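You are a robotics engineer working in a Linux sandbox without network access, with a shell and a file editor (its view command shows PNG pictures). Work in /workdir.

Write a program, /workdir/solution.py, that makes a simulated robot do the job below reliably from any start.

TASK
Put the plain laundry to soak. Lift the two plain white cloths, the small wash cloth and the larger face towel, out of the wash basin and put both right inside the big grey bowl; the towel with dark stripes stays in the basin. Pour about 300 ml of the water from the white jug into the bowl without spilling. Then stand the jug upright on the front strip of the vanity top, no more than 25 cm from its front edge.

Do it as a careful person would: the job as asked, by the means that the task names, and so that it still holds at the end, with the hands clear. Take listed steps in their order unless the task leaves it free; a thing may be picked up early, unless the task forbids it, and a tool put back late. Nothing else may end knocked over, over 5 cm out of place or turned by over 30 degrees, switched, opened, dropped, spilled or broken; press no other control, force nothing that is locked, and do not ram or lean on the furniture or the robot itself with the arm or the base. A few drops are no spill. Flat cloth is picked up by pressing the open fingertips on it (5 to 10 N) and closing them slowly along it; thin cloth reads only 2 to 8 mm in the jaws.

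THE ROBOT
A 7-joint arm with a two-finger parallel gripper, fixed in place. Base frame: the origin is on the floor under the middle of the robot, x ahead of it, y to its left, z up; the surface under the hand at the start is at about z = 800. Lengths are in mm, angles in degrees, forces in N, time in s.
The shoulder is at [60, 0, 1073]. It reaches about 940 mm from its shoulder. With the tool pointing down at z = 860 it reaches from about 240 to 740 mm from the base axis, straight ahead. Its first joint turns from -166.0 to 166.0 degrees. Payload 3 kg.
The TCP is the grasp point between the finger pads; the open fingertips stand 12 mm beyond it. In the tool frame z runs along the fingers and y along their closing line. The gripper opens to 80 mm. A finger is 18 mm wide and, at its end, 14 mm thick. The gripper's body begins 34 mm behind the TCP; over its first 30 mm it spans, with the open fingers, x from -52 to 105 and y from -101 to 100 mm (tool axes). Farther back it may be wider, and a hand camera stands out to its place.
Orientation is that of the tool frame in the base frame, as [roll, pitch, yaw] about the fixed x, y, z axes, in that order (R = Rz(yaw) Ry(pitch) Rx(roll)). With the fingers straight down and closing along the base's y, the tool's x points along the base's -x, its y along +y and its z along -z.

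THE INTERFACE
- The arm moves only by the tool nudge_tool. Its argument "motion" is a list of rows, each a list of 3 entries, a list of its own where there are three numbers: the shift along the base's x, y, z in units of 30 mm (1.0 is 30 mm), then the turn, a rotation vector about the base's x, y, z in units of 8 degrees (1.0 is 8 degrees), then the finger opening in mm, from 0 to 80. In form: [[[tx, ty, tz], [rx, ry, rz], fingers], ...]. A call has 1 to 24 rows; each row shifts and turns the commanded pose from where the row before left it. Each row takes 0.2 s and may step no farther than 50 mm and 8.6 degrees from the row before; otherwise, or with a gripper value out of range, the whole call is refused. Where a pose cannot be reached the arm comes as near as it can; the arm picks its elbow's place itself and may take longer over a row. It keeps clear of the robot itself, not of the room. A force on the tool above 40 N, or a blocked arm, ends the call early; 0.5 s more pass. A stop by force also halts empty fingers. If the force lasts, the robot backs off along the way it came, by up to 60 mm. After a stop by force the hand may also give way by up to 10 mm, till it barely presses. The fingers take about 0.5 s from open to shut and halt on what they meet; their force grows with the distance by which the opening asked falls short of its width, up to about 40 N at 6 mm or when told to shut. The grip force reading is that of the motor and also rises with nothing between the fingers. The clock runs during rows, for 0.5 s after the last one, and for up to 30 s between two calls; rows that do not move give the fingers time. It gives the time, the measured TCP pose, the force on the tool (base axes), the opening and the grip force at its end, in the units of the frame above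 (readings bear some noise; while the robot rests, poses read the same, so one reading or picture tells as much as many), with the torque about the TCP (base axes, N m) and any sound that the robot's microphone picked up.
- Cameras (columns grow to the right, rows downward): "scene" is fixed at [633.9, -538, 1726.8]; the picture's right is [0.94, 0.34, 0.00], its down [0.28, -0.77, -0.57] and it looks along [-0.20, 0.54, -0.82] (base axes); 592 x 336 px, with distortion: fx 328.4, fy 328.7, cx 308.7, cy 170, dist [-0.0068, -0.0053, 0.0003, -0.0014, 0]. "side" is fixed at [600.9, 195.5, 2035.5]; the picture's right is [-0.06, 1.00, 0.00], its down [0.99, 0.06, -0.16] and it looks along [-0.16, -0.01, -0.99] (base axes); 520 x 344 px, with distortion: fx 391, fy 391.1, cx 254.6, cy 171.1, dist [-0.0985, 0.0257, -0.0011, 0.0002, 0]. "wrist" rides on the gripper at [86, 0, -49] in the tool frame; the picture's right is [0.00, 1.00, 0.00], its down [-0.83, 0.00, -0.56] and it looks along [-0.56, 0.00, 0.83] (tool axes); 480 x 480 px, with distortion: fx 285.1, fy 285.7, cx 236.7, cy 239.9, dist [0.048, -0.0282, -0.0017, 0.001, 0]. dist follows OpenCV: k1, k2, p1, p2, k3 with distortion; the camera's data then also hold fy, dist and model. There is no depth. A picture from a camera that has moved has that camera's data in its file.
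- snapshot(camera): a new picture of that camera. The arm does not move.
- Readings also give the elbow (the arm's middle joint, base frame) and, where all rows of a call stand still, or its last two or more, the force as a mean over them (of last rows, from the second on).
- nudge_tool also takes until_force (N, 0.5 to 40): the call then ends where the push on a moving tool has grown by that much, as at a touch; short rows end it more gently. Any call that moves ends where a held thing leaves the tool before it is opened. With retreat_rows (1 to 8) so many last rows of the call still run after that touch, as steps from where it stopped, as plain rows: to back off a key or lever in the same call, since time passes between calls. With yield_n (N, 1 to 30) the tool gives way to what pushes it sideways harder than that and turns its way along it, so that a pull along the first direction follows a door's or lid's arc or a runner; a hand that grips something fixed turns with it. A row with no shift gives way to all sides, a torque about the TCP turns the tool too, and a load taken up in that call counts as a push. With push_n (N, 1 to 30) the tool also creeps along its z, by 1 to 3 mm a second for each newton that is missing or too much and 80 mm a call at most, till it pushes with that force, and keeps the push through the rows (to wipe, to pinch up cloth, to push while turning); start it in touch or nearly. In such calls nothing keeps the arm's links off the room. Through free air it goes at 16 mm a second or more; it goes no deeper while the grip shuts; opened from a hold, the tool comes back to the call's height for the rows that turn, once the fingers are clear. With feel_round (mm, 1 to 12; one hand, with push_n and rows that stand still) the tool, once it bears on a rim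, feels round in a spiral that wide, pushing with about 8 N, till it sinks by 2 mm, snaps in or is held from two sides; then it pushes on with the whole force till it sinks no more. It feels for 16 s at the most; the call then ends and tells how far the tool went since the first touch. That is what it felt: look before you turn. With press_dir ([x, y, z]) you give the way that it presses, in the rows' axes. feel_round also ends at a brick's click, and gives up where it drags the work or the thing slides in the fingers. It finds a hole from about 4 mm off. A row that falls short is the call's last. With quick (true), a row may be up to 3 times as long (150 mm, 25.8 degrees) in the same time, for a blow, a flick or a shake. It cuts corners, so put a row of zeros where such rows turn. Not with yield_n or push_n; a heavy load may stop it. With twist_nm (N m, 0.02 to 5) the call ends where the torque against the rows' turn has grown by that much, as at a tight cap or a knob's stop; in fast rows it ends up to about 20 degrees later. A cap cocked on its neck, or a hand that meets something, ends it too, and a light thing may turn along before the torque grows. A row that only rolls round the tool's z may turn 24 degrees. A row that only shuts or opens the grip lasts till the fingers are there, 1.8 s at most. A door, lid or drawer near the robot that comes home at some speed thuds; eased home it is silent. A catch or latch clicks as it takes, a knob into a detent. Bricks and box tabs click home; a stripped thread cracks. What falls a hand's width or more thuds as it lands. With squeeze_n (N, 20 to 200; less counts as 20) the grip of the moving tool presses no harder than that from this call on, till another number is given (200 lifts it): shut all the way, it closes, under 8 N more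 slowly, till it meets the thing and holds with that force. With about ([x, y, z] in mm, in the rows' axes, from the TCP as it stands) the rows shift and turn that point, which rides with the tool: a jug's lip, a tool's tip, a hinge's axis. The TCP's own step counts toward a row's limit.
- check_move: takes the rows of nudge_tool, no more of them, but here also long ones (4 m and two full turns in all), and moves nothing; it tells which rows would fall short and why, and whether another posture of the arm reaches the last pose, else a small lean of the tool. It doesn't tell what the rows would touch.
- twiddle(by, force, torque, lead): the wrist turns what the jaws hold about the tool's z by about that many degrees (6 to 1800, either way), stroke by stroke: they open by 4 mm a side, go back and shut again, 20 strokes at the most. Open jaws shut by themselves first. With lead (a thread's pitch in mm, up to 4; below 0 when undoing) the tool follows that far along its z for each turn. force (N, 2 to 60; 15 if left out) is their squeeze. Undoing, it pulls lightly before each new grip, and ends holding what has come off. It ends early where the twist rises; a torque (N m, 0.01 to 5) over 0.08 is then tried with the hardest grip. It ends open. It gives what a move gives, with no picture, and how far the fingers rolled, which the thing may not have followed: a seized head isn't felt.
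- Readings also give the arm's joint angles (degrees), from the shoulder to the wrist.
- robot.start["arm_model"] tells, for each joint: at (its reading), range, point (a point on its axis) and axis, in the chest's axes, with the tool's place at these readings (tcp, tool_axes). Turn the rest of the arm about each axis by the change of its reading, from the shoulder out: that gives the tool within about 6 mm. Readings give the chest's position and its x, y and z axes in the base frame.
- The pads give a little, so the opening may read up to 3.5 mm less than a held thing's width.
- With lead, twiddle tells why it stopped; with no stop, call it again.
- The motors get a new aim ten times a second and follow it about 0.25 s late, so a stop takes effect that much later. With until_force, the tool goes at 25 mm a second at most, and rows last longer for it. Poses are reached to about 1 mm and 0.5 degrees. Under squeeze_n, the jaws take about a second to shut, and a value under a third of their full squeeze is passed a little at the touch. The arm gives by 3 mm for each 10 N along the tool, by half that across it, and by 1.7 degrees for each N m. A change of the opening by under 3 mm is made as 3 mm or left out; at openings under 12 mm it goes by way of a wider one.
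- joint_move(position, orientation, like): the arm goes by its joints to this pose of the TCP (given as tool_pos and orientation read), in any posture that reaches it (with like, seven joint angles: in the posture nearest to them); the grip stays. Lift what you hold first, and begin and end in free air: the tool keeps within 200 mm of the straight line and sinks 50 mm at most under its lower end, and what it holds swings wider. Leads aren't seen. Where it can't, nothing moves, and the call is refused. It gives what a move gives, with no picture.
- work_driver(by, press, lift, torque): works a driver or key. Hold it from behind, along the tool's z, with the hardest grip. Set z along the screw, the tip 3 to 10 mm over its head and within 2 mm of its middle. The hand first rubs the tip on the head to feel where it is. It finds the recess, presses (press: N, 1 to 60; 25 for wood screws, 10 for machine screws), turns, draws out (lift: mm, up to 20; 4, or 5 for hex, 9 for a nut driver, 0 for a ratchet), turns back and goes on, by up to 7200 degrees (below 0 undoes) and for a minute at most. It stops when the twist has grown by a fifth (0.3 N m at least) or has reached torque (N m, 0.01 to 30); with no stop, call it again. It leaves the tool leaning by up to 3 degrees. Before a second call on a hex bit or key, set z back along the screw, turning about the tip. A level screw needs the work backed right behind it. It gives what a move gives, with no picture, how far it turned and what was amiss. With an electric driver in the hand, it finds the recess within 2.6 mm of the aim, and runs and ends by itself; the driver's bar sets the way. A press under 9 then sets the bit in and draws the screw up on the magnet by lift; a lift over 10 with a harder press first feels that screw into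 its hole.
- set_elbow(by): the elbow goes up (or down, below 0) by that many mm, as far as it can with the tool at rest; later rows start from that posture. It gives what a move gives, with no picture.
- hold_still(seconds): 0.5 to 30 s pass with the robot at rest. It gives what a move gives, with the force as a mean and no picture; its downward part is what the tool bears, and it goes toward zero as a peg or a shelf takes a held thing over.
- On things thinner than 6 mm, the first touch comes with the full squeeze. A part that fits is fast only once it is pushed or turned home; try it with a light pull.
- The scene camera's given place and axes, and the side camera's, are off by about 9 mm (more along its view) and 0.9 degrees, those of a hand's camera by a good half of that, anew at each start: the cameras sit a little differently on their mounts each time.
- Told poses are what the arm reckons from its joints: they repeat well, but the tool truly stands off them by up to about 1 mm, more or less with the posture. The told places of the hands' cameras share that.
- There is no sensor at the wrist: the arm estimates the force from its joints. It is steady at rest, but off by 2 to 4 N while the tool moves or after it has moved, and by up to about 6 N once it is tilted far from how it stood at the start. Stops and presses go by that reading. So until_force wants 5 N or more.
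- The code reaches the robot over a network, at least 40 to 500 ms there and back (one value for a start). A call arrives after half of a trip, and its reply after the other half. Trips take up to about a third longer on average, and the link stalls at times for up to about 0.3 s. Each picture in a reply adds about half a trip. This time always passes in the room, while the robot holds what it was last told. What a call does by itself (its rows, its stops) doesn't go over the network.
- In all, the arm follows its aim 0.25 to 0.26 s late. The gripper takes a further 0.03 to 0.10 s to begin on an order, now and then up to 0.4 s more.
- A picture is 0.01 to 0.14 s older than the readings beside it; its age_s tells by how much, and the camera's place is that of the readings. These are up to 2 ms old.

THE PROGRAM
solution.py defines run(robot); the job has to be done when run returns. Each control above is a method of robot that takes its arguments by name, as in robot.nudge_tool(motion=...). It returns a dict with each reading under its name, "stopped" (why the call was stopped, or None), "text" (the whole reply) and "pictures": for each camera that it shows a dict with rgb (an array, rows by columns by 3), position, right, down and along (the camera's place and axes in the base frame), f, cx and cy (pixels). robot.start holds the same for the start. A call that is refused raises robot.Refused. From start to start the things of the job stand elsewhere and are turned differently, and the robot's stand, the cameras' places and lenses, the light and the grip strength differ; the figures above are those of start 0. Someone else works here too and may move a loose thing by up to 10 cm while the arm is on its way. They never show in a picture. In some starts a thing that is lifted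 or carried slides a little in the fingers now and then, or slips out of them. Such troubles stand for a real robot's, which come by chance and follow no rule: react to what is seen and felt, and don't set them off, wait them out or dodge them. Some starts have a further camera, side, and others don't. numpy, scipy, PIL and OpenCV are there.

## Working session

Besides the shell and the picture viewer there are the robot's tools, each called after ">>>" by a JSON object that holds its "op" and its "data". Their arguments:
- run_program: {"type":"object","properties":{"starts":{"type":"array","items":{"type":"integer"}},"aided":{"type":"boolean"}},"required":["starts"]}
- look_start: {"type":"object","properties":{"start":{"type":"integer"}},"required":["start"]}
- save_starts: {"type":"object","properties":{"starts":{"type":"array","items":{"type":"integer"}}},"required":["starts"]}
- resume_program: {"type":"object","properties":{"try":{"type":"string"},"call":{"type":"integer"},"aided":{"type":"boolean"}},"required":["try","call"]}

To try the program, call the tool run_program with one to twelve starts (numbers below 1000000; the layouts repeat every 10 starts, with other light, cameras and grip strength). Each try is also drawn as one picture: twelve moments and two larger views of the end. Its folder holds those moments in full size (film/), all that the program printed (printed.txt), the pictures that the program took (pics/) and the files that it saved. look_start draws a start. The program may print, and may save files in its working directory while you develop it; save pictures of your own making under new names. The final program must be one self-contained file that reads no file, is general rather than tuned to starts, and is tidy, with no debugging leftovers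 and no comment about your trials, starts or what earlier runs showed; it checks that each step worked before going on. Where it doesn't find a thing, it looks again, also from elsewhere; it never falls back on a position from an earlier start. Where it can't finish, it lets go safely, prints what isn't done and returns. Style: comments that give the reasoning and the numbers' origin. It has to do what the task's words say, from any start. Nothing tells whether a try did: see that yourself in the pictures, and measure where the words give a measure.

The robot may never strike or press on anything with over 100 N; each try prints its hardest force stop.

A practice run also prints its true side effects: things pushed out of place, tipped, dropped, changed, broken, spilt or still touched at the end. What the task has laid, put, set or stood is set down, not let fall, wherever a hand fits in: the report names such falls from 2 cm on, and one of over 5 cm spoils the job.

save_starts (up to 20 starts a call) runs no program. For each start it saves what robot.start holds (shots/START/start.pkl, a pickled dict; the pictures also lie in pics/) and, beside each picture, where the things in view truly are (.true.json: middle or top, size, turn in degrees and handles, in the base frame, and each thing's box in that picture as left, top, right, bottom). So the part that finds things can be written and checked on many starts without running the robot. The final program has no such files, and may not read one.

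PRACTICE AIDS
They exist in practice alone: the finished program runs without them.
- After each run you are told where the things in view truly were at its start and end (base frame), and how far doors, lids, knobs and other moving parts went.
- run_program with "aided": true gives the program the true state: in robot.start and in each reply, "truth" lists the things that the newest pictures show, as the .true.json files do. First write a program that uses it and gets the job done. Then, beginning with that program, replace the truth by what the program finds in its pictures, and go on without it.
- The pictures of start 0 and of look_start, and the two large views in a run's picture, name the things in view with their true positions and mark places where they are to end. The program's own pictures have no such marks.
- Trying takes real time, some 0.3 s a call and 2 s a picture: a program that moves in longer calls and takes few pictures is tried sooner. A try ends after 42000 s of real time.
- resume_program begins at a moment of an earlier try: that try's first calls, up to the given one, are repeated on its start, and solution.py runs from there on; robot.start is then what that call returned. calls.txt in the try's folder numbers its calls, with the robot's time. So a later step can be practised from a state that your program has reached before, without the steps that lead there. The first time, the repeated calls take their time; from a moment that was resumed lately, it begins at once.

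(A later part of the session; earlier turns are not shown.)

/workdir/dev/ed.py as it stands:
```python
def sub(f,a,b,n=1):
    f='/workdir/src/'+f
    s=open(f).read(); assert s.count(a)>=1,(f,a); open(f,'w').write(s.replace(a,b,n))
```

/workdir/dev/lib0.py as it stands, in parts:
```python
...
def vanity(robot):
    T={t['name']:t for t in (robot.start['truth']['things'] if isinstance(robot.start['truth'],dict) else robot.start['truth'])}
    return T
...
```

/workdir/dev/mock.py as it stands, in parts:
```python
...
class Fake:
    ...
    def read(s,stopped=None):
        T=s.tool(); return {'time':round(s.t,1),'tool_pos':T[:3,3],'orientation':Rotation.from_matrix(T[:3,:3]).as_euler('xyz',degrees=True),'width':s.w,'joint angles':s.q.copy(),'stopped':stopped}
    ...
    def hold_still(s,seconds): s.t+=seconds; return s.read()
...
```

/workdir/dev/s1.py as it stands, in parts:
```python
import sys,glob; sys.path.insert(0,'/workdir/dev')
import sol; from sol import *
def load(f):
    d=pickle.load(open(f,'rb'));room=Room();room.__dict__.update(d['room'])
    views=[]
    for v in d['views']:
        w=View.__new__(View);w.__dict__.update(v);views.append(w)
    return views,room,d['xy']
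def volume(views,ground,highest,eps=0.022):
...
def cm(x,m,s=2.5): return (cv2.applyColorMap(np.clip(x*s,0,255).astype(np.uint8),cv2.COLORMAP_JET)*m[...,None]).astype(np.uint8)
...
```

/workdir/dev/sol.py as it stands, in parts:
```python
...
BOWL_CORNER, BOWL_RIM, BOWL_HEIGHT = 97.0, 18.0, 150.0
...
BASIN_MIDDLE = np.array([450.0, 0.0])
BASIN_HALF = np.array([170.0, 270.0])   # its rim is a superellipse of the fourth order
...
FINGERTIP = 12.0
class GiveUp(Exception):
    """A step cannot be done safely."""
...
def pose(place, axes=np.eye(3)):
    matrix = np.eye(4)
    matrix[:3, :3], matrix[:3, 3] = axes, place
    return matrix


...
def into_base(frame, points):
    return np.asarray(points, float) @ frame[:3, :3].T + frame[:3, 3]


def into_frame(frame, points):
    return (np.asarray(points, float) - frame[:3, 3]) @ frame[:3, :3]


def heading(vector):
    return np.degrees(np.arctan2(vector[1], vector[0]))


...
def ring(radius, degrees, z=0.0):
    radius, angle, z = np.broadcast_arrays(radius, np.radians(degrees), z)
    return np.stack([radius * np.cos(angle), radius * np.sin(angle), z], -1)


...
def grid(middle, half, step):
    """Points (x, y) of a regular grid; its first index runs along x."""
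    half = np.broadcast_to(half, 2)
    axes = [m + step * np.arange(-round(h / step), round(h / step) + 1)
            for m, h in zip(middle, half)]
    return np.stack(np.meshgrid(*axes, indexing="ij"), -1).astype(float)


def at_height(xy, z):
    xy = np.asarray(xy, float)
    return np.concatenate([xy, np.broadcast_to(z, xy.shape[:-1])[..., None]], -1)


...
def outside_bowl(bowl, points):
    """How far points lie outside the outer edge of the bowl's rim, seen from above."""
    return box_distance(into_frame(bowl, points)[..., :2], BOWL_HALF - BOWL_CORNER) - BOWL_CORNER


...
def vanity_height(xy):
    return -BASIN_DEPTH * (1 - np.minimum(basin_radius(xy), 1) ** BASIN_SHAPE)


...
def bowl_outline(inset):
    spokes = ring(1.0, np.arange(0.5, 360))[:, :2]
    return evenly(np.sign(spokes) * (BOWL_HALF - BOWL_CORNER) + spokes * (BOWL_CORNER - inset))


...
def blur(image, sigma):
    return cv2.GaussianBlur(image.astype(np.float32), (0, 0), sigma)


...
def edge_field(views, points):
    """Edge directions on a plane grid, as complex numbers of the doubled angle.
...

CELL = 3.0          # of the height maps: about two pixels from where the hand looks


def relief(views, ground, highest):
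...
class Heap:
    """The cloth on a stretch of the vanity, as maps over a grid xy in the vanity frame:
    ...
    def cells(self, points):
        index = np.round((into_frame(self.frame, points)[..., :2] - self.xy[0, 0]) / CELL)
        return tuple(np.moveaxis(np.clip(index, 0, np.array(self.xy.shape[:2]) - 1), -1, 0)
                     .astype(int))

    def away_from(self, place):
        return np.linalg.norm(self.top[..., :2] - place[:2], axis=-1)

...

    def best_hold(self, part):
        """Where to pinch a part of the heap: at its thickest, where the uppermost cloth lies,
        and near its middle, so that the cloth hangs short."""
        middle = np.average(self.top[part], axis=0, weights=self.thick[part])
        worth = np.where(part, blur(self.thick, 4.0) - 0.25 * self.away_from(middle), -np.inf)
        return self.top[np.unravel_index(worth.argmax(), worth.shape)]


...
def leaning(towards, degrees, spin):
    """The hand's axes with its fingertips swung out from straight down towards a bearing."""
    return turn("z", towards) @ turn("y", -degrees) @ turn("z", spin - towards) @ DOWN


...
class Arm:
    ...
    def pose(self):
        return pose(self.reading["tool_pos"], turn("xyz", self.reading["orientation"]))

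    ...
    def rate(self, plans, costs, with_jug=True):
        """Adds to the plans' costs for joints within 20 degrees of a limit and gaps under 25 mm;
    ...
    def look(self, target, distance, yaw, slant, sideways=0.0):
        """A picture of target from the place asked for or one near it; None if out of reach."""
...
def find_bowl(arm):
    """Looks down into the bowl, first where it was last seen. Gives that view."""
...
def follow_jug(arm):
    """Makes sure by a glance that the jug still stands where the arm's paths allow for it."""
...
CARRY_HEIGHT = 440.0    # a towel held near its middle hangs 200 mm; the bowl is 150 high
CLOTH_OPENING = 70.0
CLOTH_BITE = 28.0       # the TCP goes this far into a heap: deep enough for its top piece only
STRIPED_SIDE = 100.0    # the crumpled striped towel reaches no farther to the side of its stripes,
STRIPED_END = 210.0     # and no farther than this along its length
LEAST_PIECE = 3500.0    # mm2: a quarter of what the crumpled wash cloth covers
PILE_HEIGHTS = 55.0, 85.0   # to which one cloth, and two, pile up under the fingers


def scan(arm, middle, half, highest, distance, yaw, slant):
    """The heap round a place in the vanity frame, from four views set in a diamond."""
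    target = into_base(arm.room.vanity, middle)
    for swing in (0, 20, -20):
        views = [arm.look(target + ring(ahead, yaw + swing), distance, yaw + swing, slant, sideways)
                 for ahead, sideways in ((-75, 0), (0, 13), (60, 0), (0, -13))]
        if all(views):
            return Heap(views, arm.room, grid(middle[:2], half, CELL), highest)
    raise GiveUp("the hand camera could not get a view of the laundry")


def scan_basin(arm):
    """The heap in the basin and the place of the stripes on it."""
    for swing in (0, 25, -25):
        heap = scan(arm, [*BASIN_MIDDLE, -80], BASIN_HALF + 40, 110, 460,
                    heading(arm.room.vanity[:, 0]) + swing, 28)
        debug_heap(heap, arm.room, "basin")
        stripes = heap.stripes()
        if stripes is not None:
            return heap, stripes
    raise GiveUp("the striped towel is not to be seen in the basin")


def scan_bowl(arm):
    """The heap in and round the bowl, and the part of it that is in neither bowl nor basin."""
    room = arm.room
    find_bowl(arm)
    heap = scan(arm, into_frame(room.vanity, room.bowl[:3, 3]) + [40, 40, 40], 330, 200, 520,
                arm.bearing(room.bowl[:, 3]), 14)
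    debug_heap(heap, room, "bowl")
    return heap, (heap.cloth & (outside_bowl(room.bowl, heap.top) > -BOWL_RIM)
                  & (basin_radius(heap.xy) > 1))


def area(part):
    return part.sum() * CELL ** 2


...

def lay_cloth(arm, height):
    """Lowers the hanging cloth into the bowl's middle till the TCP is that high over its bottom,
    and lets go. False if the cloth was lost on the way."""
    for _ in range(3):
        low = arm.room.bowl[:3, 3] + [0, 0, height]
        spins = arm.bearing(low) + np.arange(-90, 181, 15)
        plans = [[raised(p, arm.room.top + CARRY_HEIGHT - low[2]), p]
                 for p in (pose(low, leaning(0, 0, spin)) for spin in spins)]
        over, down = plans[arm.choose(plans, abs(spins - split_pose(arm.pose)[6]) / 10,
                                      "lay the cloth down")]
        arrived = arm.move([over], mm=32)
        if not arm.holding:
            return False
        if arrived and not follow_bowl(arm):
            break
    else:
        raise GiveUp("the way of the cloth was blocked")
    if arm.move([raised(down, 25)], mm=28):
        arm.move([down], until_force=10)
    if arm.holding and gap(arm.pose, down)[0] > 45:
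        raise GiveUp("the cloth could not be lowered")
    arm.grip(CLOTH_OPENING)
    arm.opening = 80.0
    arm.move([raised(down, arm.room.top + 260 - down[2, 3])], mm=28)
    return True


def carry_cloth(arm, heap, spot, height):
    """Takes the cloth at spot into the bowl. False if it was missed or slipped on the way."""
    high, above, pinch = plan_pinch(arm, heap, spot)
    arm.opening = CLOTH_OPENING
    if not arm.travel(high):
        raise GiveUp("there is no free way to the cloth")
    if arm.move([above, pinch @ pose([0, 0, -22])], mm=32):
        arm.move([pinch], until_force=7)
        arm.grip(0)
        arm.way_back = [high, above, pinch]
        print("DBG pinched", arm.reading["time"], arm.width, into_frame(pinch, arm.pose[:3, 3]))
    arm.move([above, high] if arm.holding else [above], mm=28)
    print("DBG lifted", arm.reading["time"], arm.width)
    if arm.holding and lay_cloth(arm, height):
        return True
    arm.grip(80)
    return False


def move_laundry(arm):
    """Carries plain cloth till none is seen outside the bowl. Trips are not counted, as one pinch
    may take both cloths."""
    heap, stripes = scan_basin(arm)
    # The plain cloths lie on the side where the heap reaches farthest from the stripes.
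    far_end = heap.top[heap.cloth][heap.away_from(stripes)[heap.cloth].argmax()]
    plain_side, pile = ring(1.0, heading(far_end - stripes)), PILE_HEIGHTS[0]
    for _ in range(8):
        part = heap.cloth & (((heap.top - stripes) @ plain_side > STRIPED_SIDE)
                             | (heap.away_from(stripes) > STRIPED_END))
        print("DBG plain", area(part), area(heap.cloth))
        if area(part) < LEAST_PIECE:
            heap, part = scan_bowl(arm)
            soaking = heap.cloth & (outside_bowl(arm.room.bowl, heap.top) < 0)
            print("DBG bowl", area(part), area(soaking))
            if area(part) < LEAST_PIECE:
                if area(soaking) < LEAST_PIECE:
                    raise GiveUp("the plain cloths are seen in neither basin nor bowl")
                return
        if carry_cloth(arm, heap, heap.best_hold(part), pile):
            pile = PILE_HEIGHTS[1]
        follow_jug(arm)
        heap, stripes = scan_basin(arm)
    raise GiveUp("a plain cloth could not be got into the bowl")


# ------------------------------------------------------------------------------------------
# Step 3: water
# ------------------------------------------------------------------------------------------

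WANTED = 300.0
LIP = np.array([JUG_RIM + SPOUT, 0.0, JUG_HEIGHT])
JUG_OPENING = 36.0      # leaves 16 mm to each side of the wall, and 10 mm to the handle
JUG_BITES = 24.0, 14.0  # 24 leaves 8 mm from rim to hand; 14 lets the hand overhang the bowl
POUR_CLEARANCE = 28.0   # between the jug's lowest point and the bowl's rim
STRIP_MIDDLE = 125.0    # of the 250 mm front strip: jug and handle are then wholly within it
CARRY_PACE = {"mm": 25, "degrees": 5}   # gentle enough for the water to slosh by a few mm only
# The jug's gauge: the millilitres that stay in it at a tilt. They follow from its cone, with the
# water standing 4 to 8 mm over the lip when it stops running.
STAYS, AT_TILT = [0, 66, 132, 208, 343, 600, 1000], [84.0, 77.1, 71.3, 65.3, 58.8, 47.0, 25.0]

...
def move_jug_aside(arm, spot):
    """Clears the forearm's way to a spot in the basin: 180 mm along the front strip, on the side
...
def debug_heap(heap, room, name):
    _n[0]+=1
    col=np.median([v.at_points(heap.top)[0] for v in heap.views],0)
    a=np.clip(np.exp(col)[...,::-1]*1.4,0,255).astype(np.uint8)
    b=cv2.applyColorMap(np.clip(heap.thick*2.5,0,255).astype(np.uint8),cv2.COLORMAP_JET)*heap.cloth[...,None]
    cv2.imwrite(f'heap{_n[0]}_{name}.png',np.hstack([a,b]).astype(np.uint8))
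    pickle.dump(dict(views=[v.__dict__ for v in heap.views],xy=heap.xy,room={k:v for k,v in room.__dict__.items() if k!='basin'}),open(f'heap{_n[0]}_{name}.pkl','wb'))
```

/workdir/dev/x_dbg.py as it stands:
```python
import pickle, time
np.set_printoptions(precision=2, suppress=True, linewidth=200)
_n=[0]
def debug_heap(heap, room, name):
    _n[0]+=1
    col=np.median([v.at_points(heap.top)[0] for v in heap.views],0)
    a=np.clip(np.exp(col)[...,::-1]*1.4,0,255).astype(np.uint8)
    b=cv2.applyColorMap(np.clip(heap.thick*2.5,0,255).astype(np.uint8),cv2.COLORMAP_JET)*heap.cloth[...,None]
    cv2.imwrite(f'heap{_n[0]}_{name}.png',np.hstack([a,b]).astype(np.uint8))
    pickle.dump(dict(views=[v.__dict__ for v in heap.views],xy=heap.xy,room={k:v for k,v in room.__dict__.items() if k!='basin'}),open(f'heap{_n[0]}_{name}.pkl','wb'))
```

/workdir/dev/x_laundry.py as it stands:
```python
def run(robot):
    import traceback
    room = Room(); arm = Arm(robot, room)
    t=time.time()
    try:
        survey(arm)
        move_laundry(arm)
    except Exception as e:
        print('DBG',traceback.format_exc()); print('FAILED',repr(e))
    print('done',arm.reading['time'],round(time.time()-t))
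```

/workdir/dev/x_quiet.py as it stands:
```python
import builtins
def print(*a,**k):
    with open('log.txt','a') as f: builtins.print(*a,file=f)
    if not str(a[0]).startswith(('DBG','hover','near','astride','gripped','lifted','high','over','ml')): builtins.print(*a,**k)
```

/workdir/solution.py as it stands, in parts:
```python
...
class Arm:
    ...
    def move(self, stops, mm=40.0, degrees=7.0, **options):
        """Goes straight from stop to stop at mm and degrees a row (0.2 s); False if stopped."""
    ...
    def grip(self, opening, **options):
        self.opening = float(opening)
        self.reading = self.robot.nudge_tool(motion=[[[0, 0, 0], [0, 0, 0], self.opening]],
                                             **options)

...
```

View /workdir/view/m.png

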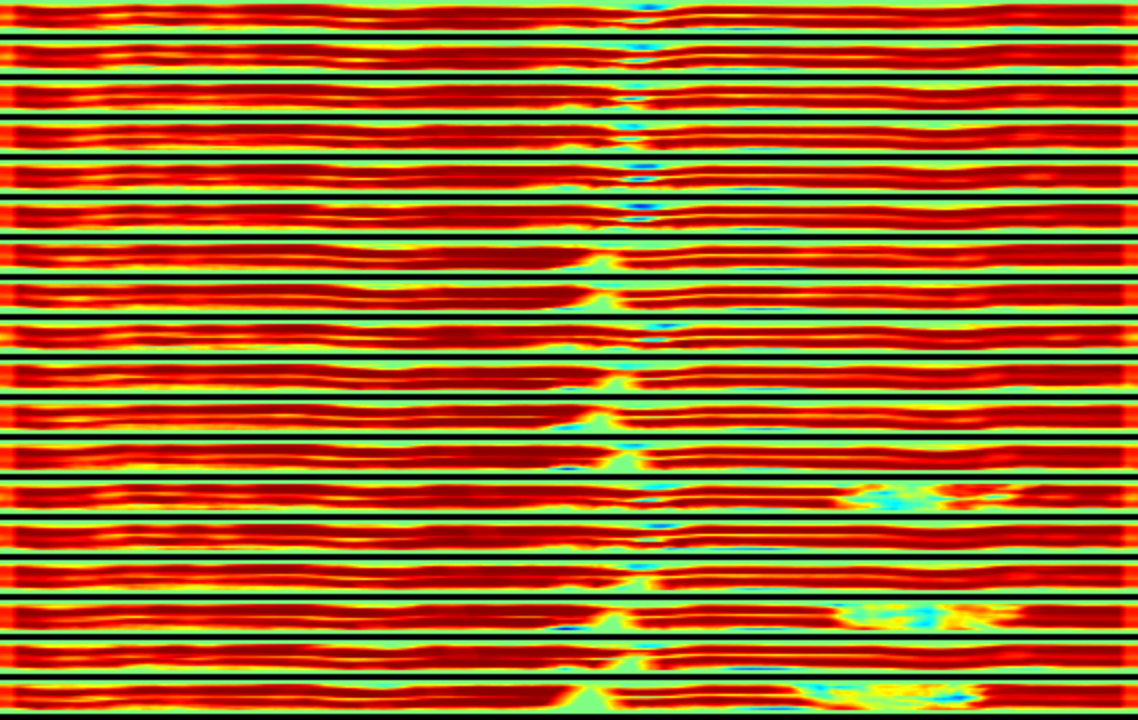

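```bash
cd /workdir; cat > /tmp/e.py <<'EOF'
import sys; sys.path.insert(0,'/workdir/dev')
from ed import sub
s=open('/workdir/src/c_heap.py').read()
a=s.index('    def best_hold')
s=s[:a]+'''    def best_hold(self, region):
        """Where to pinch the largest piece of cloth within a region; None if there is none.
        That is at its thickest, where the uppermost cloth lies, and near its middle, so that the
        cloth hangs short."""
        labels, _ = ndimage.label(ndimage.binary_opening(self.cloth & region, iterations=5))
        piece = (labels > 0) & (labels == np.bincount(labels[labels > 0], minlength=1).argmax())
        print("DBG piece", piece.sum() * CELL ** 2, (self.cloth & region).sum() * CELL ** 2, self.cloth.sum() * CELL ** 2)
        if piece.sum() * CELL ** 2 < LEAST_PIECE:
            return None
        middle = np.average(self.top[piece], axis=0, weights=self.thick[piece])
        worth = np.where(piece, blur(self.thick, 4.0) - 0.25 * self.away_from(middle), -np.inf)
        return self.top[np.unravel_index(worth.argmax(), worth.shape)]

    def over_rim(self, bowl):
        """The middle of a stretch of the bowl's rim that cloth hangs over, or None. A bare rim
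        shows edges that run along it, of strength 0.7 to 0.9; folds run every way."""
        line = bowl_outline(BOWL_RIM / 2)
        across = np.gradient(line, axis=0)[:, ::-1] * [0.5, -0.5]
        band = into_base(bowl, at_height(line + np.arange(-18, 19, 3)[:, None, None] * across,
                                         BOWL_HEIGHT))
        along = edge_field(self.views, band).real[2:-2]
        along[along == 0] = 0.8         # behind the fingers in all views
        along = ndimage.gaussian_filter1d(along.mean(0), 8, mode="wrap")
        print("DBG rim", along.min())
        if along.min() > 0.3:
            return None
        middle = ndimage.gaussian_filter1d(along, 20, mode="wrap").argmin()
        return self.top[self.cells(band[len(band) // 2, middle])]


'''
s=s.replace('''CELL = 3.0          # of the height maps: about two pixels from where the hand looks
''','''CELL = 3.0              # of the height maps: about two pixels from where the hand looks
LEAST_PIECE = 3500.0    # mm2: a third of what the crumpled wash cloth covers
''')
open('/workdir/src/c_heap.py','w').write(s)

s=open('/workdir/src/f_laundry.py').read()
a=s.index('LEAST_PIECE =');b=s.index('def lay_cloth')
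s=s[:a]+'''PILE_HEIGHTS = 55.0, 85.0   # to which one cloth, and two, pile up under the fingers
SWINGS = 0, 18, -18     # a second look is taken from a side, where gloss and shadows differ


def scan(arm, middle, half, highest, distance, yaw, slant):
    """The heap round a place in the vanity frame, from four views set in a diamond."""
    target = into_base(arm.room.vanity, middle)
    for swing in SWINGS:
        views = [arm.look(target + ring(ahead, yaw + swing), distance, yaw + swing, slant, sideways)
                 for ahead, sideways in ((-75, 0), (0, 13), (60, 0), (0, -13))]
        if all(views):
            return Heap(views, arm.room, grid(middle[:2], half, CELL), highest)
    raise GiveUp("the hand camera could not get a view of the laundry")


def scan_basin(arm, swing):
    """The heap in the basin and the place of the stripes on it."""
    for further in SWINGS:
        heap = scan(arm, [*BASIN_MIDDLE, -80], BASIN_HALF + 40, 110, 460,
                    heading(arm.room.vanity[:, 0]) + swing + further, 28)
        debug_heap(heap, arm.room, "basin")
        stripes = heap.stripes()
        if stripes is not None:
            return heap, stripes
    raise GiveUp("the striped towel is not to be seen in the basin")


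def scan_way(arm, source, swing):
    """What lies halfway from source to the bowl, seen from straight above, past the bowl's wall."""
    halfway = at_height((source + arm.room.bowl[:3, 3])[:2] / 2, arm.room.top)
    return scan(arm, into_frame(arm.room.vanity, halfway), 180, 100, 440,
                arm.bearing(halfway) + swing, 0)


def scan_bowl(arm, swing):
    """The heap in the bowl. Aiming 60 mm beyond its middle keeps it out from behind the fingers."""
    bearing = arm.bearing(arm.room.bowl[:, 3]) + swing
    target = arm.room.bowl[:3, 3] + ring(60.0, bearing, 40.0)
    return scan(arm, into_frame(arm.room.vanity, target), 260, 200, 500, bearing, 14)


def plan_pinch(arm, heap, spot):
    """Poses high up, above the spot, and in the cloth; None if out of reach. The fingers should
    close across a ridge and get well into it, but never astride the bowl's rim; the hand leans
    where reach or a wall call for that."""
    room, bearing = arm.room, arm.bearing(spot)
    high = spot + ring(120.0, heading(room.bowl[:3, 3] - spot))
    high[2] = room.top + CARRY_HEIGHT
    # Held up this high, the hand cannot point straight down beyond 560 mm from the shoulder.
    stretch = max(np.linalg.norm((high - arm.model.points[0])[:2]) - 530, 0) / 5
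    tips = np.array([[x, side * (CLOTH_OPENING / 2 + y), FINGERTIP]
                     for side, x, y in product((-1, 1), (-9, 9), (0, 14))])
    leans = [(0, 0), (0, 36), *product((0, 40, -40), (12, 24)), (90, 12), (-90, 12), (180, 20)]
    plans, costs = [], []
    for (side, lean), spin in product(leans, range(-90, 181, 15)):
        axes = leaning(bearing + side, lean, bearing + spin)
        ends = spot + tips @ axes.T
        ground = room.ground(ends)
        if room.ground(spot) - ground.min() > BOWL_HEIGHT / 2:
            continue
        # Thin cloth is pressed against the ground: the way down ends by force, 3 mm before this.
        bite = min(CLOTH_BITE, (ends[:, 2] - ground).min() / -axes[2, 2] + 3)
        if bite < -FINGERTIP - 10:      # a fingertip would bear on something beside the cloth
            continue
        pinch = pose(spot + bite * axes[:, 2], axes)
        plans.append([pose(high, leaning(arm.bearing(high), stretch, bearing + spin)),
                      pinch @ pose([0, 0, -120]), pinch])
        ridge = spot[2] - heap.top[heap.cells(ends)][:, 2].mean()
        costs.append(0.25 * lean + abs(spin - 30) / 30 - 2 * bite - ridge)
    if not plans:
        return None
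    rated = arm.rate(plans, costs)
    if rated.min() > arm.rate(plans, costs, with_jug=False).min() + 12:
        move_jug_aside(arm, spot)
        rated = arm.rate(plans, costs)
    print("DBG pinch", into_frame(room.vanity, [spot, plans[rated.argmin()][2][:3, 3]]).ravel(), (room.vanity[:3, :3].T @ plans[rated.argmin()][2][:3, 1:3]).T.ravel())
    return plans[rated.argmin()] if np.isfinite(rated.min()) else None


'''+s[b:]
s=s.replace('''    high, above, pinch = plan_pinch(arm, heap, spot)
''','''    plan = plan_pinch(arm, heap, spot)
    if plan is None:
        return False
    high, above, pinch = plan
''')
a=s.index('def move_laundry')
s=s[:a]+'''def move_laundry(arm):
    """Carries plain cloth till none is seen in the basin, on the way, or over the bowl's rim.
    Counting trips would not do, as one pinch may take both cloths."""
    room = arm.room
    heap, stripes = scan_basin(arm, 0)
    # The plain cloths lie on the side where the heap reaches farthest from the stripes.
    far_end = heap.top[heap.cloth][heap.away_from(stripes)[heap.cloth].argmax()]
    plain_side = ring(1.0, heading(far_end - stripes))

    def plain_hold(heap):
        beyond = (((heap.top - stripes) @ plain_side > STRIPED_SIDE)
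                  | (heap.away_from(stripes) > STRIPED_END))
        return heap.best_hold(beyond & (outside_bowl(room.bowl, heap.top) > 15))

    pile, misses, swing = PILE_HEIGHTS[0], 0, 0
    for _ in range(8):
        spot = plain_hold(heap)
        if spot is None:
            find_bowl(arm)
            heap = scan_way(arm, far_end, swing)
            debug_heap(heap, room, "way")
            spot = plain_hold(heap)
        if spot is None:
            heap = scan_bowl(arm, swing)
            debug_heap(heap, room, "bowl")
            spot = heap.over_rim(room.bowl)
            soaking = heap.cloth & (outside_bowl(room.bowl, heap.top) < 0)
            print("DBG bowl", soaking.sum() * CELL ** 2)
            if spot is None and soaking.any():
                return
        if spot is not None and carry_cloth(arm, heap, spot, pile):
            pile = PILE_HEIGHTS[1]
        else:
            misses += 1
            swing = SWINGS[misses % len(SWINGS)]
        follow_jug(arm)
        heap, stripes = scan_basin(arm, swing)
    raise GiveUp("the plain cloths could not all be got into the bowl")


'''
open('/workdir/src/f_laundry.py','w').write(s)
EOF
python /tmp/e.py; cat src/*.py dev/x_dbg.py > dev/sol.py; cd dev; cat > s5.py <<'EOF'
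from s1 import *
from multiprocessing import Pool
def one(f):
    out=[];sol.print=lambda *a:out.append(np.round(a[1:],2).tolist())
    views,room,xy=load(f);heap=Heap(views,room,xy,110 if 'basin' in f else 200 if 'bowl' in f else 100)
    if 'bowl' in f: s=heap.over_rim(room.bowl);out.append((heap.cloth & (outside_bowl(room.bowl, heap.top) < 0)).sum()*9)
    elif 'way' in f: s=heap.best_hold((outside_bowl(room.bowl, heap.top) > 15)&(xy[...,1]<-62))
    else:
        s=heap.stripes()
        if s is not None: s=heap.best_hold(((heap.top-s)@ring(1.,heading(room.vanity[:,0])-92)>STRIPED_SIDE)|(heap.away_from(s)>STRIPED_END))
    return f[9:-4].replace('_start',' ').replace('/heap',' '),*out,'' if s is None else into_frame(room.vanity,s).round()
with Pool(2) as p:
    for r in p.map(one,sys.argv[1:]): print(*r)
EOF
python s5.py ../runs/01[013]*/*bowl.pkl ../runs/01[013]*/heap[2-9]*basin.pkl
```

```text
10 10 2_bowl [0.48] 15120 
10 10 4_bowl [0.45] 14175 
10 12 2_bowl [0.53] 15930 
10 12 4_bowl [0.51] 16956 
10 17 2_bowl [0.48] 22743 
10 17 4_bowl [0.47] 20799 
10 19 2_bowl [0.71] 14787 
10 19 4_bowl [0.7] 22059 
11 20 4_bowl [0.52] 16893 
11 21 3_bowl [0.69] 22554 
11 23 4_bowl [0.72] 14463 
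11 25 4_bowl [0.75] 15885 
13 40 3_bowl [-0.05] 6327 [ 323. -335.  174.]
13 40 5_bowl [0.61] 9396 
13 42 5_bowl [0.66] 22491 
13 44 3_bowl [-0.09] 12330 [ 322. -324.  150.]
13 46 5_bowl [0.76] 15372 
13 49 3_bowl [0.03] 17937 [ 328. -336.  150.]
10 10 3_basin [0.2800000011920929, 0.029999999329447746] [14364.0, 15246.0, 50535.0] [ 471. -147.  -36.]
10 10 5_basin [0.3100000023841858, 0.029999999329447746] [0.0, 918.0, 35973.0] 
10 12 3_basin [0.23999999463558197, 0.019999999552965164] [0.0, 540.0, 36198.0] 
10 12 5_basin [0.0, 0.0] 
10 17 3_basin [0.3199999928474426, 0.07000000029802322] [0.0, 1224.0, 37359.0] 
10 17 5_basin [0.0, 0.0] 
10 19 3_basin [0.3199999928474426, 0.05999999865889549] [9513.0, 10422.0, 49356.0] [ 504. -141.  -70.]
10 19 5_basin [0.30000001192092896, 0.07999999821186066] [0.0, 414.0, 37431.0] 
11 20 2_basin [0.3199999928474426, 0.07000000029802322] [12195.0, 13302.0, 49932.0] [ 498. -132.  -73.]
11 20 3_basin [0.30000001192092896, 0.029999999329447746] [0.0, 630.0, 35442.0] 
11 21 2_basin [0.3100000023841858, 0.05000000074505806] [0.0, 2043.0, 36630.0] 
11 23 2_basin [0.3199999928474426, 0.05999999865889549] [11934.0, 12771.0, 46548.0] [ 465. -141.  -47.]
11 23 3_basin [0.30000001192092896, 0.05000000074505806] [0.0, 864.0, 34839.0] 
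11 25 2_basin [0.3199999928474426, 0.07999999821186066] [11781.0, 12933.0, 51795.0] [ 504. -135.  -73.]
11 25 3_basin [0.3100000023841858, 0.07999999821186066] [0.0, 1800.0, 39411.0] 
13 40 2_basin [0.27000001072883606, 0.019999999552965164] [0.0, 630.0, 34362.0] 
13 40 4_basin [0.28999999165534973, 0.019999999552965164] [549.0, 2241.0, 38484.0] 
13 42 2_basin [0.27000001072883606, 0.029999999329447746] [10062.0, 13059.0, 47700.0] [ 378. -228.   27.]
13 42 3_basin [0.25999999046325684, 0.029999999329447746] [4932.0, 5607.0, 41355.0] [ 387. -234.   -9.]
13 42 4_basin [0.2800000011920929, 0.009999999776482582] [0.0, 396.0, 36081.0] 
13 44 2_basin [0.25999999046325684, 0.05000000074505806] [0.0, 774.0, 35406.0] 
13 46 2_basin [0.3499999940395355, 0.029999999329447746] [20385.0, 21321.0, 60201.0] [ 390. -219.    6.]
13 46 3_basin [0.3199999928474426, 0.009999999776482582] [11007.0, 12402.0, 48726.0] [ 510. -135.  -75.]
13 46 4_basin [0.3499999940395355, 0.019999999552965164] [0.0, 657.0, 36702.0] 
13 48 2_basin [0.3499999940395355, 0.07000000029802322] [11448.0, 14292.0, 51849.0] [ 366. -210.   12.]
13 48 3_basin [0.3100000023841858, 0.05999999865889549] [1152.0, 3636.0, 39024.0] 
13 49 2_basin [0.3100000023841858, 0.07000000029802322] [0.0, 459.0, 37170.0] 
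```

```bash
cd /workdir; python - <<'EOF'
import sys; sys.path.insert(0,'/workdir/dev')
from ed import sub
sub('c_heap.py','along.min() > 0.3:','along.min() > 0.25:')
sub('c_heap.py','of strength 0.7 to 0.9; folds run every way."""','of strength 0.5 to 0.9; folds run every way and give 0."""')
EOF
cat > dev/x_drop.py <<'EOF'
import os
_S=int(os.getcwd().split('start')[-1])
_frac,_which={40:(0.42,1),44:(0.52,1),48:(0.36,1),49:(0.47,1),23:(0.45,2),25:(0.36,2),47:(0.6,1),41:(0,0)}.get(_S,(0.42,1))
_lay=lay_cloth;_k=[0]
def lay_cloth(arm,height):
    _k[0]+=1
    if _which==0 and _k[0]==1: arm.room.bowl=pose(arm.room.vanity[:3,:3]@[40,85,0])@arm.room.bowl
    if _k[0]==_which:
        p=arm.pose.copy();p[:2,3]+=_frac*(arm.room.bowl[:2,3]-p[:2,3])
        arm.move([p],mm=32);arm.grip(60);arm.robot.hold_still(seconds=0.5);print('DBG dropped',into_frame(arm.room.vanity,p[:3,3]))
        return False
    return _lay(arm,height)
EOF
cat src/*.py dev/x_dbg.py dev/x_quiet.py dev/x_drop.py dev/x_laundry.py > solution.py; python -c "import solution" 2>&1 | tail -1
```

```text
ValueError: invalid literal for int() with base 10: '/workdir'
```

>>> {"op": "run_program", "data": {"starts": [40,44,48,49,23,25,47,41]}}

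```text
start 40: the program ran to its end; ended at 191 s after 102 calls; force stops 0; side effects: none; picture: runs/014_start40/film.png
truly, at the start (base frame, mm): small wash cloth middle [757.0, 257.0, 725.0], its own corners [[728.0, 151.0, 768.0], [799.0, 206.0, 733.0], [744.0, 366.0, 705.0], [779.0, 371.0, 703.0]], 26% lying open; soaking bowl middle [438.0, -58.0, 885.0], turned -89.0 degrees; white face towel middle [745.0, 305.0, 732.0], its own corners [[851.0, 358.0, 767.0], [753.0, 374.0, 716.0], [608.0, 283.0, 729.0], [623.0, 344.0, 721.0]], 21% lying open; white jug middle [416.0, 364.0, 882.0], turned -131.0 degrees; front strip of the vanity top top [383.0, 191.0, 810.0], turned -89.0 degrees
truly, at the end (base frame, mm): small wash cloth middle [589.0, 69.0, 826.0], its own corners [[567.0, 10.0, 814.0], [634.0, 17.0, 812.0], [550.0, 78.0, 848.0], [618.0, 153.0, 772.0]], 22% lying open; soaking bowl middle [438.0, -58.0, 885.0], turned -89.0 degrees; white face towel middle [450.0, -39.0, 846.0], its own corners [[470.0, -76.0, 817.0], [538.0, -15.0, 816.0], [376.0, -93.0, 817.0], [437.0, -97.0, 828.0]], 12% lying open; white jug middle [416.0, 364.0, 882.0], turned -131.0 degrees; front strip of the vanity top top [383.0, 191.0, 810.0], turned -89.0 degrees
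truly, parts that move: tap lever turns from 0 (shut) to 25 (open) degrees: -0 at the start, -0 to -0 on the way, -0 at the end; tap swivel turns from -45 (shut) to 45 (open) degrees: 31 at the start, 31 to 31 on the way, 31 at the end; hand wash pump slides from 0 (shut) to 11 (open) mm: -0 at the start, -0 to -0 on the way, -0 at the end; body wash pump slides from 0 (shut) to 11 (open) mm: -0 at the start, -0 to -0 on the way, -0 at the end
done 190.3 1232

start 44: the program ran to its end; ended at 194 s after 115 calls; force stops 0; side effects: spilled 3 ml or g; something was spilt; picture: runs/014_start44/film.png
truly, at the start (base frame, mm): small wash cloth middle [781.0, 55.0, 715.0], its own corners [[742.0, -48.0, 758.0], [818.0, 0.0, 722.0], [779.0, 165.0, 694.0], [814.0, 166.0, 693.0]], 26% lying open; soaking bowl middle [433.0, -228.0, 874.0], turned -95.0 degrees; white face towel middle [775.0, 104.0, 722.0], its own corners [[885.0, 146.0, 756.0], [789.0, 172.0, 705.0], [636.0, 94.0, 719.0], [656.0, 154.0, 711.0]], 21% lying open; white jug middle [392.0, 117.0, 872.0], turned -6.0 degrees; front strip of the vanity top top [403.0, 25.0, 799.0], turned -95.0 degrees; rubber basin plug middle [555.0, -393.0, 815.0], turned -95.0 degrees
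truly, at the end (base frame, mm): small wash cloth middle [417.0, -252.0, 828.0], its own corners [[406.0, -206.0, 805.0], [357.0, -282.0, 806.0], [394.0, -171.0, 808.0], [469.0, -207.0, 821.0]], 19% lying open; soaking bowl middle [433.0, -228.0, 874.0], turned -95.0 degrees; white face towel middle [416.0, -233.0, 835.0], its own corners [[469.0, -248.0, 815.0], [441.0, -201.0, 806.0], [337.0, -292.0, 807.0], [418.0, -242.0, 805.0]], 17% lying open; white jug middle [392.0, 117.0, 872.0], turned -6.0 degrees; front strip of the vanity top top [403.0, 25.0, 799.0], turned -95.0 degrees
truly, parts that move: dryer switch slides from 0 (shut) to 12 (open) mm: -0 at the start, -0 to -0 on the way, -0 at the end; tap lever turns from 0 (shut) to 25 (open) degrees: -0 at the start, -0 to -0 on the way, -0 at the end; tap swivel turns from -45 (shut) to 45 (open) degrees: 31 at the start, 31 to 31 on the way, 31 at the end; hand wash pump slides from 0 (shut) to 11 (open) mm: -0 at the start, -0 to -0 on the way, -0 at the end
done 193.5 1304

start 48: the program ran to its end; ended at 148 s after 101 calls; force stops 0; side effects: none; picture: runs/014_start48/film.png
truly, at the start (base frame, mm): small wash cloth middle [759.0, 148.0, 711.0], its own corners [[728.0, 43.0, 754.0], [800.0, 96.0, 718.0], [749.0, 258.0, 690.0], [784.0, 262.0, 689.0]], 26% lying open; soaking bowl middle [433.0, -159.0, 870.0], turned -90.0 degrees; white face towel middle [749.0, 197.0, 717.0], its own corners [[856.0, 247.0, 752.0], [759.0, 265.0, 701.0], [612.0, 177.0, 714.0], [628.0, 238.0, 707.0]], 21% lying open; white jug middle [328.0, 252.0, 868.0], turned -29.0 degrees; front strip of the vanity top top [385.0, 91.0, 795.0], turned -90.0 degrees
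truly, at the end (base frame, mm): small wash cloth middle [612.0, -60.0, 812.0], its own corners [[629.0, -132.0, 803.0], [624.0, -122.0, 797.0], [537.0, -36.0, 798.0], [629.0, 16.0, 798.0]], 23% lying open; soaking bowl middle [433.0, -159.0, 870.0], turned -90.0 degrees; white face towel middle [582.0, 0.0, 897.0], its own corners [[697.0, 28.0, 775.0], [635.0, 61.0, 768.0], [499.0, 46.0, 922.0], [563.0, -84.0, 888.0]], 14% lying open; white jug middle [328.0, 252.0, 868.0], turned -29.0 degrees; front strip of the vanity top top [385.0, 91.0, 795.0], turned -90.0 degrees; patterned pull-over jacket middle [842.0, 111.0, 1387.0], its own corners (two of the hem, then the upper outer ends) [[837.0, 342.0, 1060.0], [825.0, -128.0, 1060.0], [824.0, -145.0, 1636.0], [871.0, 359.0, 1631.0]], the middle of its top edge [848.0, 110.0, 1762.0], 12% lying open
truly, parts that move: dryer switch slides from 0 (shut) to 12 (open) mm: -0 at the start, -0 to -0 on the way, -0 at the end; tap lever turns from 0 (shut) to 25 (open) degrees: -0 at the start, -0 to -0 on the way, -0 at the end; tap swivel turns from -45 (shut) to 45 (open) degrees: 31 at the start, 31 to 31 on the way, 31 at the end; hand wash pump slides from 0 (shut) to 11 (open) mm: -0 at the start, -0 to -0 on the way, -0 at the end
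done 148.3 764

start 49: the program ran to its end; ended at 187 s after 115 calls; force stops 0; side effects: spilled 5 ml or g; something was spilt; picture: runs/014_start49/film.png
truly, at the start (base frame, mm): small wash cloth middle [564.0, -539.0, 715.0], its own corners [[464.0, -583.0, 758.0], [551.0, -604.0, 723.0], [641.0, -461.0, 695.0], [667.0, -485.0, 693.0]], 26% lying open; soaking bowl middle [118.0, -489.0, 875.0], turned -140.0 degrees; white face towel middle [595.0, -500.0, 722.0], its own corners [[702.0, -550.0, 757.0], [653.0, -463.0, 706.0], [491.0, -408.0, 719.0], [548.0, -381.0, 711.0]], 21% lying open; white jug middle [361.0, -190.0, 872.0], turned 31.0 degrees; front strip of the vanity top top [278.0, -290.0, 800.0], turned -140.0 degrees
truly, at the end (base frame, mm): small wash cloth middle [120.0, -465.0, 832.0], its own corners [[145.0, -458.0, 806.0], [103.0, -449.0, 845.0], [146.0, -426.0, 860.0], [143.0, -459.0, 829.0]], 13% lying open; soaking bowl middle [118.0, -489.0, 875.0], turned -140.0 degrees; white face towel middle [103.0, -491.0, 833.0], its own corners [[170.0, -470.0, 806.0], [167.0, -461.0, 853.0], [39.0, -455.0, 806.0], [138.0, -438.0, 822.0]], 19% lying open; white jug middle [361.0, -190.0, 872.0], turned 31.0 degrees; front strip of the vanity top top [278.0, -290.0, 800.0], turned -140.0 degrees
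truly, parts that move: tap lever turns from 0 (shut) to 25 (open) degrees: -0 at the start, -0 to -0 on the way, -0 at the end; tap swivel turns from -45 (shut) to 45 (open) degrees: 31 at the start, 31 to 31 on the way, 31 at the end
done 186.5 1313

start 23: the program ran to its end; ended at 127 s after 80 calls; force stops 0; side effects: none; picture: runs/014_start23/film.png
truly, at the start (base frame, mm): small wash cloth middle [781.0, 86.0, 719.0], its own corners [[754.0, -20.0, 762.0], [825.0, 35.0, 726.0], [767.0, 195.0, 698.0], [802.0, 200.0, 697.0]], 26% lying open; soaking bowl middle [468.0, -234.0, 878.0], turned -88.0 degrees; white face towel middle [769.0, 134.0, 725.0], its own corners [[874.0, 188.0, 760.0], [776.0, 203.0, 709.0], [633.0, 109.0, 722.0], [646.0, 171.0, 715.0]], 21% lying open; white jug middle [361.0, 166.0, 876.0], turned 91.0 degrees; front strip of the vanity top top [409.0, 14.0, 803.0], turned -88.0 degrees; dryer plug middle [585.0, 607.0, 1255.0], turned 2.0 degrees
truly, at the end (base frame, mm): small wash cloth middle [522.0, -167.0, 821.0], its own corners [[578.0, -147.0, 810.0], [554.0, -216.0, 841.0], [487.0, -176.0, 809.0], [526.0, -99.0, 809.0]], 28% lying open; soaking bowl middle [468.0, -234.0, 878.0], turned -88.0 degrees; white face towel middle [466.0, -224.0, 837.0], its own corners [[486.0, -244.0, 810.0], [435.0, -185.0, 809.0], [415.0, -231.0, 810.0], [466.0, -292.0, 817.0]], 16% lying open; white jug middle [361.0, 166.0, 876.0], turned 91.0 degrees; front strip of the vanity top top [409.0, 14.0, 803.0], turned -88.0 degrees
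truly, parts that move: dryer switch slides from 0 (shut) to 12 (open) mm: -0 at the start, -0 to -0 on the way, -0 at the end; tap lever turns from 0 (shut) to 25 (open) degrees: -0 at the start, -0 to -0 on the way, -0 at the end; tap swivel turns from -45 (shut) to 45 (open) degrees: 31 at the start, 31 to 31 on the way, 31 at the end; body wash pump slides from 0 (shut) to 11 (open) mm: -0 at the start, -0 to -0 on the way, -0 at the end
done 126.7 864

start 25: the program ran to its end; ended at 178 s after 89 calls; force stops 0; side effects: none; picture: runs/014_start25/film.png
truly, at the start (base frame, mm): small wash cloth middle [755.0, 221.0, 706.0], its own corners [[737.0, 113.0, 749.0], [802.0, 174.0, 713.0], [731.0, 328.0, 685.0], [765.0, 336.0, 684.0]], 26% lying open; soaking bowl middle [470.0, -126.0, 865.0], turned -83.0 degrees; white face towel middle [739.0, 268.0, 712.0], its own corners [[838.0, 331.0, 747.0], [740.0, 337.0, 696.0], [605.0, 231.0, 709.0], [613.0, 293.0, 702.0]], 21% lying open; white jug middle [364.0, 167.0, 863.0], turned -27.0 degrees
truly, at the end (base frame, mm): small wash cloth middle [569.0, 12.0, 896.0], its own corners [[591.0, -21.0, 902.0], [486.0, -15.0, 797.0], [533.0, 52.0, 943.0], [598.0, 47.0, 808.0]], 19% lying open; soaking bowl middle [470.0, -126.0, 865.0], turned -83.0 degrees; white face towel middle [472.0, -115.0, 818.0], its own corners [[469.0, -138.0, 797.0], [435.0, -103.0, 796.0], [392.0, -148.0, 797.0], [427.0, -177.0, 798.0]], 16% lying open; white jug middle [364.0, 167.0, 863.0], turned -27.0 degrees; front strip of the vanity top top [391.0, 116.0, 790.0], turned -83.0 degrees
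truly, parts that move: dryer switch slides from 0 (shut) to 12 (open) mm: -0 at the start, -0 to -0 on the way, -0 at the end; tap lever turns from 0 (shut) to 25 (open) degrees: -0 at the start, -0 to -0 on the way, -0 at the end; tap swivel turns from -45 (shut) to 45 (open) degrees: 31 at the start, 31 to 31 on the way, 31 at the end; body wash pump slides from 0 (shut) to 11 (open) mm: -0 at the start, -0 to -0 on the way, -0 at the end
done 177.5 1210

start 47: the program ran to its end; ended at 233 s after 139 calls; force stops 0; side effects: none; picture: runs/014_start47/film.png
truly, at the start (base frame, mm): small wash cloth middle [393.0, 704.0, 706.0], its own corners [[456.0, 614.0, 749.0], [460.0, 704.0, 713.0], [301.0, 763.0, 685.0], [320.0, 793.0, 684.0]], 26% lying open; soaking bowl middle [434.0, 257.0, 865.0], turned -39.0 degrees; white face towel middle [349.0, 726.0, 713.0], its own corners [[376.0, 841.0, 747.0], [301.0, 776.0, 696.0], [279.0, 606.0, 710.0], [241.0, 656.0, 702.0]], 21% lying open; white jug middle [160.0, 538.0, 863.0], turned 153.0 degrees; front strip of the vanity top top [207.0, 374.0, 790.0], turned -39.0 degrees; patterned pull-over jacket middle [474.0, 746.0, 1382.0], its own corners (two of the hem, then the upper outer ends) [[290.0, 884.0, 1055.0], [651.0, 585.0, 1055.0], [664.0, 574.0, 1631.0], [297.0, 921.0, 1626.0]], the middle of its top edge [478.0, 750.0, 1757.0], 12% lying open
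truly, at the end (base frame, mm): small wash cloth middle [426.0, 370.0, 822.0], its own corners [[391.0, 350.0, 798.0], [434.0, 359.0, 854.0], [365.0, 365.0, 797.0], [353.0, 394.0, 869.0]], 15% lying open; soaking bowl middle [434.0, 257.0, 865.0], turned -39.0 degrees; white face towel middle [440.0, 253.0, 824.0], its own corners [[478.0, 291.0, 796.0], [420.0, 294.0, 806.0], [410.0, 207.0, 796.0], [444.0, 267.0, 798.0]], 13% lying open; white jug middle [-17.0, 542.0, 863.0], turned 151.0 degrees; front strip of the vanity top top [207.0, 374.0, 790.0], turned -39.0 degrees
truly, parts that move: tap lever turns from 0 (shut) to 25 (open) degrees: -0 at the start, -0 to -0 on the way, -0 at the end; tap swivel turns from -45 (shut) to 45 (open) degrees: 31 at the start, 31 to 31 on the way, 31 at the end; body wash pump slides from 0 (shut) to 11 (open) mm: -0 at the start, -0 to -0 on the way, -0 at the end
done 232.7 1289

start 41: the program ran to its end; ended at 163 s after 103 calls; force stops 0; side effects: none; picture: runs/014_start41/film.png
truly, at the start (base frame, mm): small wash cloth middle [675.0, -417.0, 710.0], its own corners [[582.0, -475.0, 753.0], [671.0, -483.0, 718.0], [739.0, -328.0, 690.0], [769.0, -348.0, 688.0]], 26% lying open; soaking bowl middle [227.0, -433.0, 870.0], turned -132.0 degrees; white face towel middle [700.0, -374.0, 717.0], its own corners [[813.0, -407.0, 752.0], [752.0, -329.0, 701.0], [583.0, -298.0, 714.0], [635.0, -262.0, 706.0]], 21% lying open; white jug middle [380.0, -173.0, 867.0], turned -106.0 degrees; front strip of the vanity top top [355.0, -213.0, 795.0], turned -132.0 degrees
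truly, at the end (base frame, mm): small wash cloth middle [236.0, -433.0, 853.0], its own corners [[190.0, -439.0, 845.0], [248.0, -472.0, 857.0], [262.0, -371.0, 830.0], [243.0, -410.0, 852.0]], 18% lying open; soaking bowl middle [227.0, -433.0, 870.0], turned -132.0 degrees; white face towel middle [239.0, -430.0, 820.0], its own corners [[231.0, -434.0, 801.0], [236.0, -383.0, 802.0], [181.0, -395.0, 801.0], [171.0, -480.0, 801.0]], 16% lying open; white jug middle [380.0, -173.0, 867.0], turned -106.0 degrees; front strip of the vanity top top [355.0, -213.0, 795.0], turned -132.0 degrees
truly, parts that move: dryer switch slides from 0 (shut) to 12 (open) mm: -0 at the start, -0 to -0 on the way, -0 at the end; tap lever turns from 0 (shut) to 25 (open) degrees: -0 at the start, -0 to -0 on the way, -0 at the end; tap swivel turns from -45 (shut) to 45 (open) degrees: 31 at the start, 31 to 31 on the way, 31 at the end; hand wash pump slides from 0 (shut) to 11 (open) mm: -0 at the start, -0 to -0 on the way, -0 at the end; body wash pump slides from 0 (shut) to 11 (open) mm: -0 at the start, -0 to -0 on the way, -0 at the end
done 163.1 1217
```

```bash
cd /workdir; for s in 40 44 48 49 25 47 41; do echo == $s $(grep -E "piece|DBG bowl|pinched|DBG rim|DBG follow" runs/014_start$s/log.txt | cut -c5-30 | tr '\n' ';'); done; cat > dev/s3.py <<'EOF'
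from s1 import *
sol.print=lambda *a:None
rows=[]
for f in sys.argv[1:]:
    views,room,xy=load(f);heap=Heap(views,room,xy,200)
    rs=lambda a:cv2.resize(a,(240,240),interpolation=cv2.INTER_AREA)
    ims=[rs(np.clip(np.exp(v.log)[...,::-1]*1.3,0,255).astype(np.uint8)[60:420,60:420]) for v in views[:3]]
    bare=into_base(room.vanity, at_height(xy, vanity_height(xy)))
    lifts,rays,A,B=volume(views,bare,200)
    ims.append(rs(cm(lifts[B.argmax(0)],B.max(0)-np.maximum(np.median(B,0),0)>0.06,1.3)))
    ims.append(rs(cm(heap.thick,heap.cloth)))
    rows.append(np.hstack(ims))
cv2.imwrite('/workdir/view/m.png',np.vstack(rows))
EOF
cd dev; python s3.py $(ls ../runs/014_start40/*way.pkl | tail -1) ../runs/014_start48/*way.pkl ../runs/014_start25/*way.pkl  $(ls ../runs/014_start49/*way.pkl)
```

```text
== 40 piece 22365.0 23175.0 6339;pinched 62.6 21.2 [-0.53 ;piece 0.0 1530.0 33714.0;piece 3294.0 3888.0 3888.0;rim -0.004781958174992315;bowl 5616.0;pinched 130.6 20.5 [ -0.48;follow 0.7250368 [0. 0. 0.;piece 0.0 846.0 33354.0;piece 0.0 0.0 8415.0;rim 0.6984002256537944;bowl 11502.0;
== 44 piece 21807.0 22509.0 6260;pinched 58.9 22.1 [ -0.07 ;piece 1044.0 1935.0 36783.;piece 0.0 0.0 0.0;rim -0.06612289514873188;bowl 9783.0;pinched 128.8 23.6 [ 0.15;follow 0.6945122 [-2. 3. ;piece 0.0 1206.0 38862.0;piece 0.0 0.0 8343.0;rim 0.6402055266094794;bowl 25101.0;
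== 48 piece 23148.0 23742.0 6449;pinched 54.6 18.6 [ 0.23 ;piece 0.0 1017.0 34542.0;piece 0.0 0.0 0.0;rim 0.30901191442566966;bowl 0.0;piece 0.0 207.0 38601.0;piece 918.0 3708.0 3708.0;rim 0.32545462554071947;bowl 4356.0;
== 49 piece 22932.0 23463.0 6453;pinched 56.7 15.9 [-0.42 -;piece 1818.0 2349.0 36549.;piece 0.0 0.0 0.0;rim 0.1021766168102796;bowl 6525.0;pinched 124.1 18.8 [ 0.57;follow 0.6627685 [-2. 0. ;piece 0.0 1422.0 35055.0;piece 0.0 0.0 10629.0;rim 0.6208286257451532;bowl 21699.0;
== 25 piece 23859.0 24462.0 6453;pinched 62.5 19.2 [-0.09 ;follow 0.70306987 [0. 0. 0;piece 14850.0 15417.0 5134;pinched 110.2 18.5 [-1.39 ;piece 0.0 1305.0 37791.0;piece 0.0 0.0 10422.0;rim 0.2896457552223916;bowl 20754.0;
== 47 piece 19413.0 20124.0 5777;pinched 94.9 18.2 [ -0.46 ;piece 0.0 1071.0 33624.0;piece 0.0 0.0 1773.0;rim -0.17252399917796268;bowl 12681.0;pinched 165.7 5.4 [ -0.36 ;follow 0.6370106 [ 2. -5. ;piece 0.0 765.0 35703.0;piece 0.0 0.0 16605.0;rim 0.6724928098851382;bowl 21843.0;
== 41 piece 23076.0 23508.0 6389;pinched 52.9 18.9 [ -0.3 ;follow 0.7210678 [-85. -38;follow 0.7138182 [0. 0. 0.;piece 9369.0 10593.0 49626;pinched 94.4 15.0 [-0.29 -;follow 0.7181453 [0. 0. 0.;piece 0.0 207.0 35856.0;piece 0.0 0.0 8631.0;rim 0.6735912844478508;bowl 13527.0;
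```

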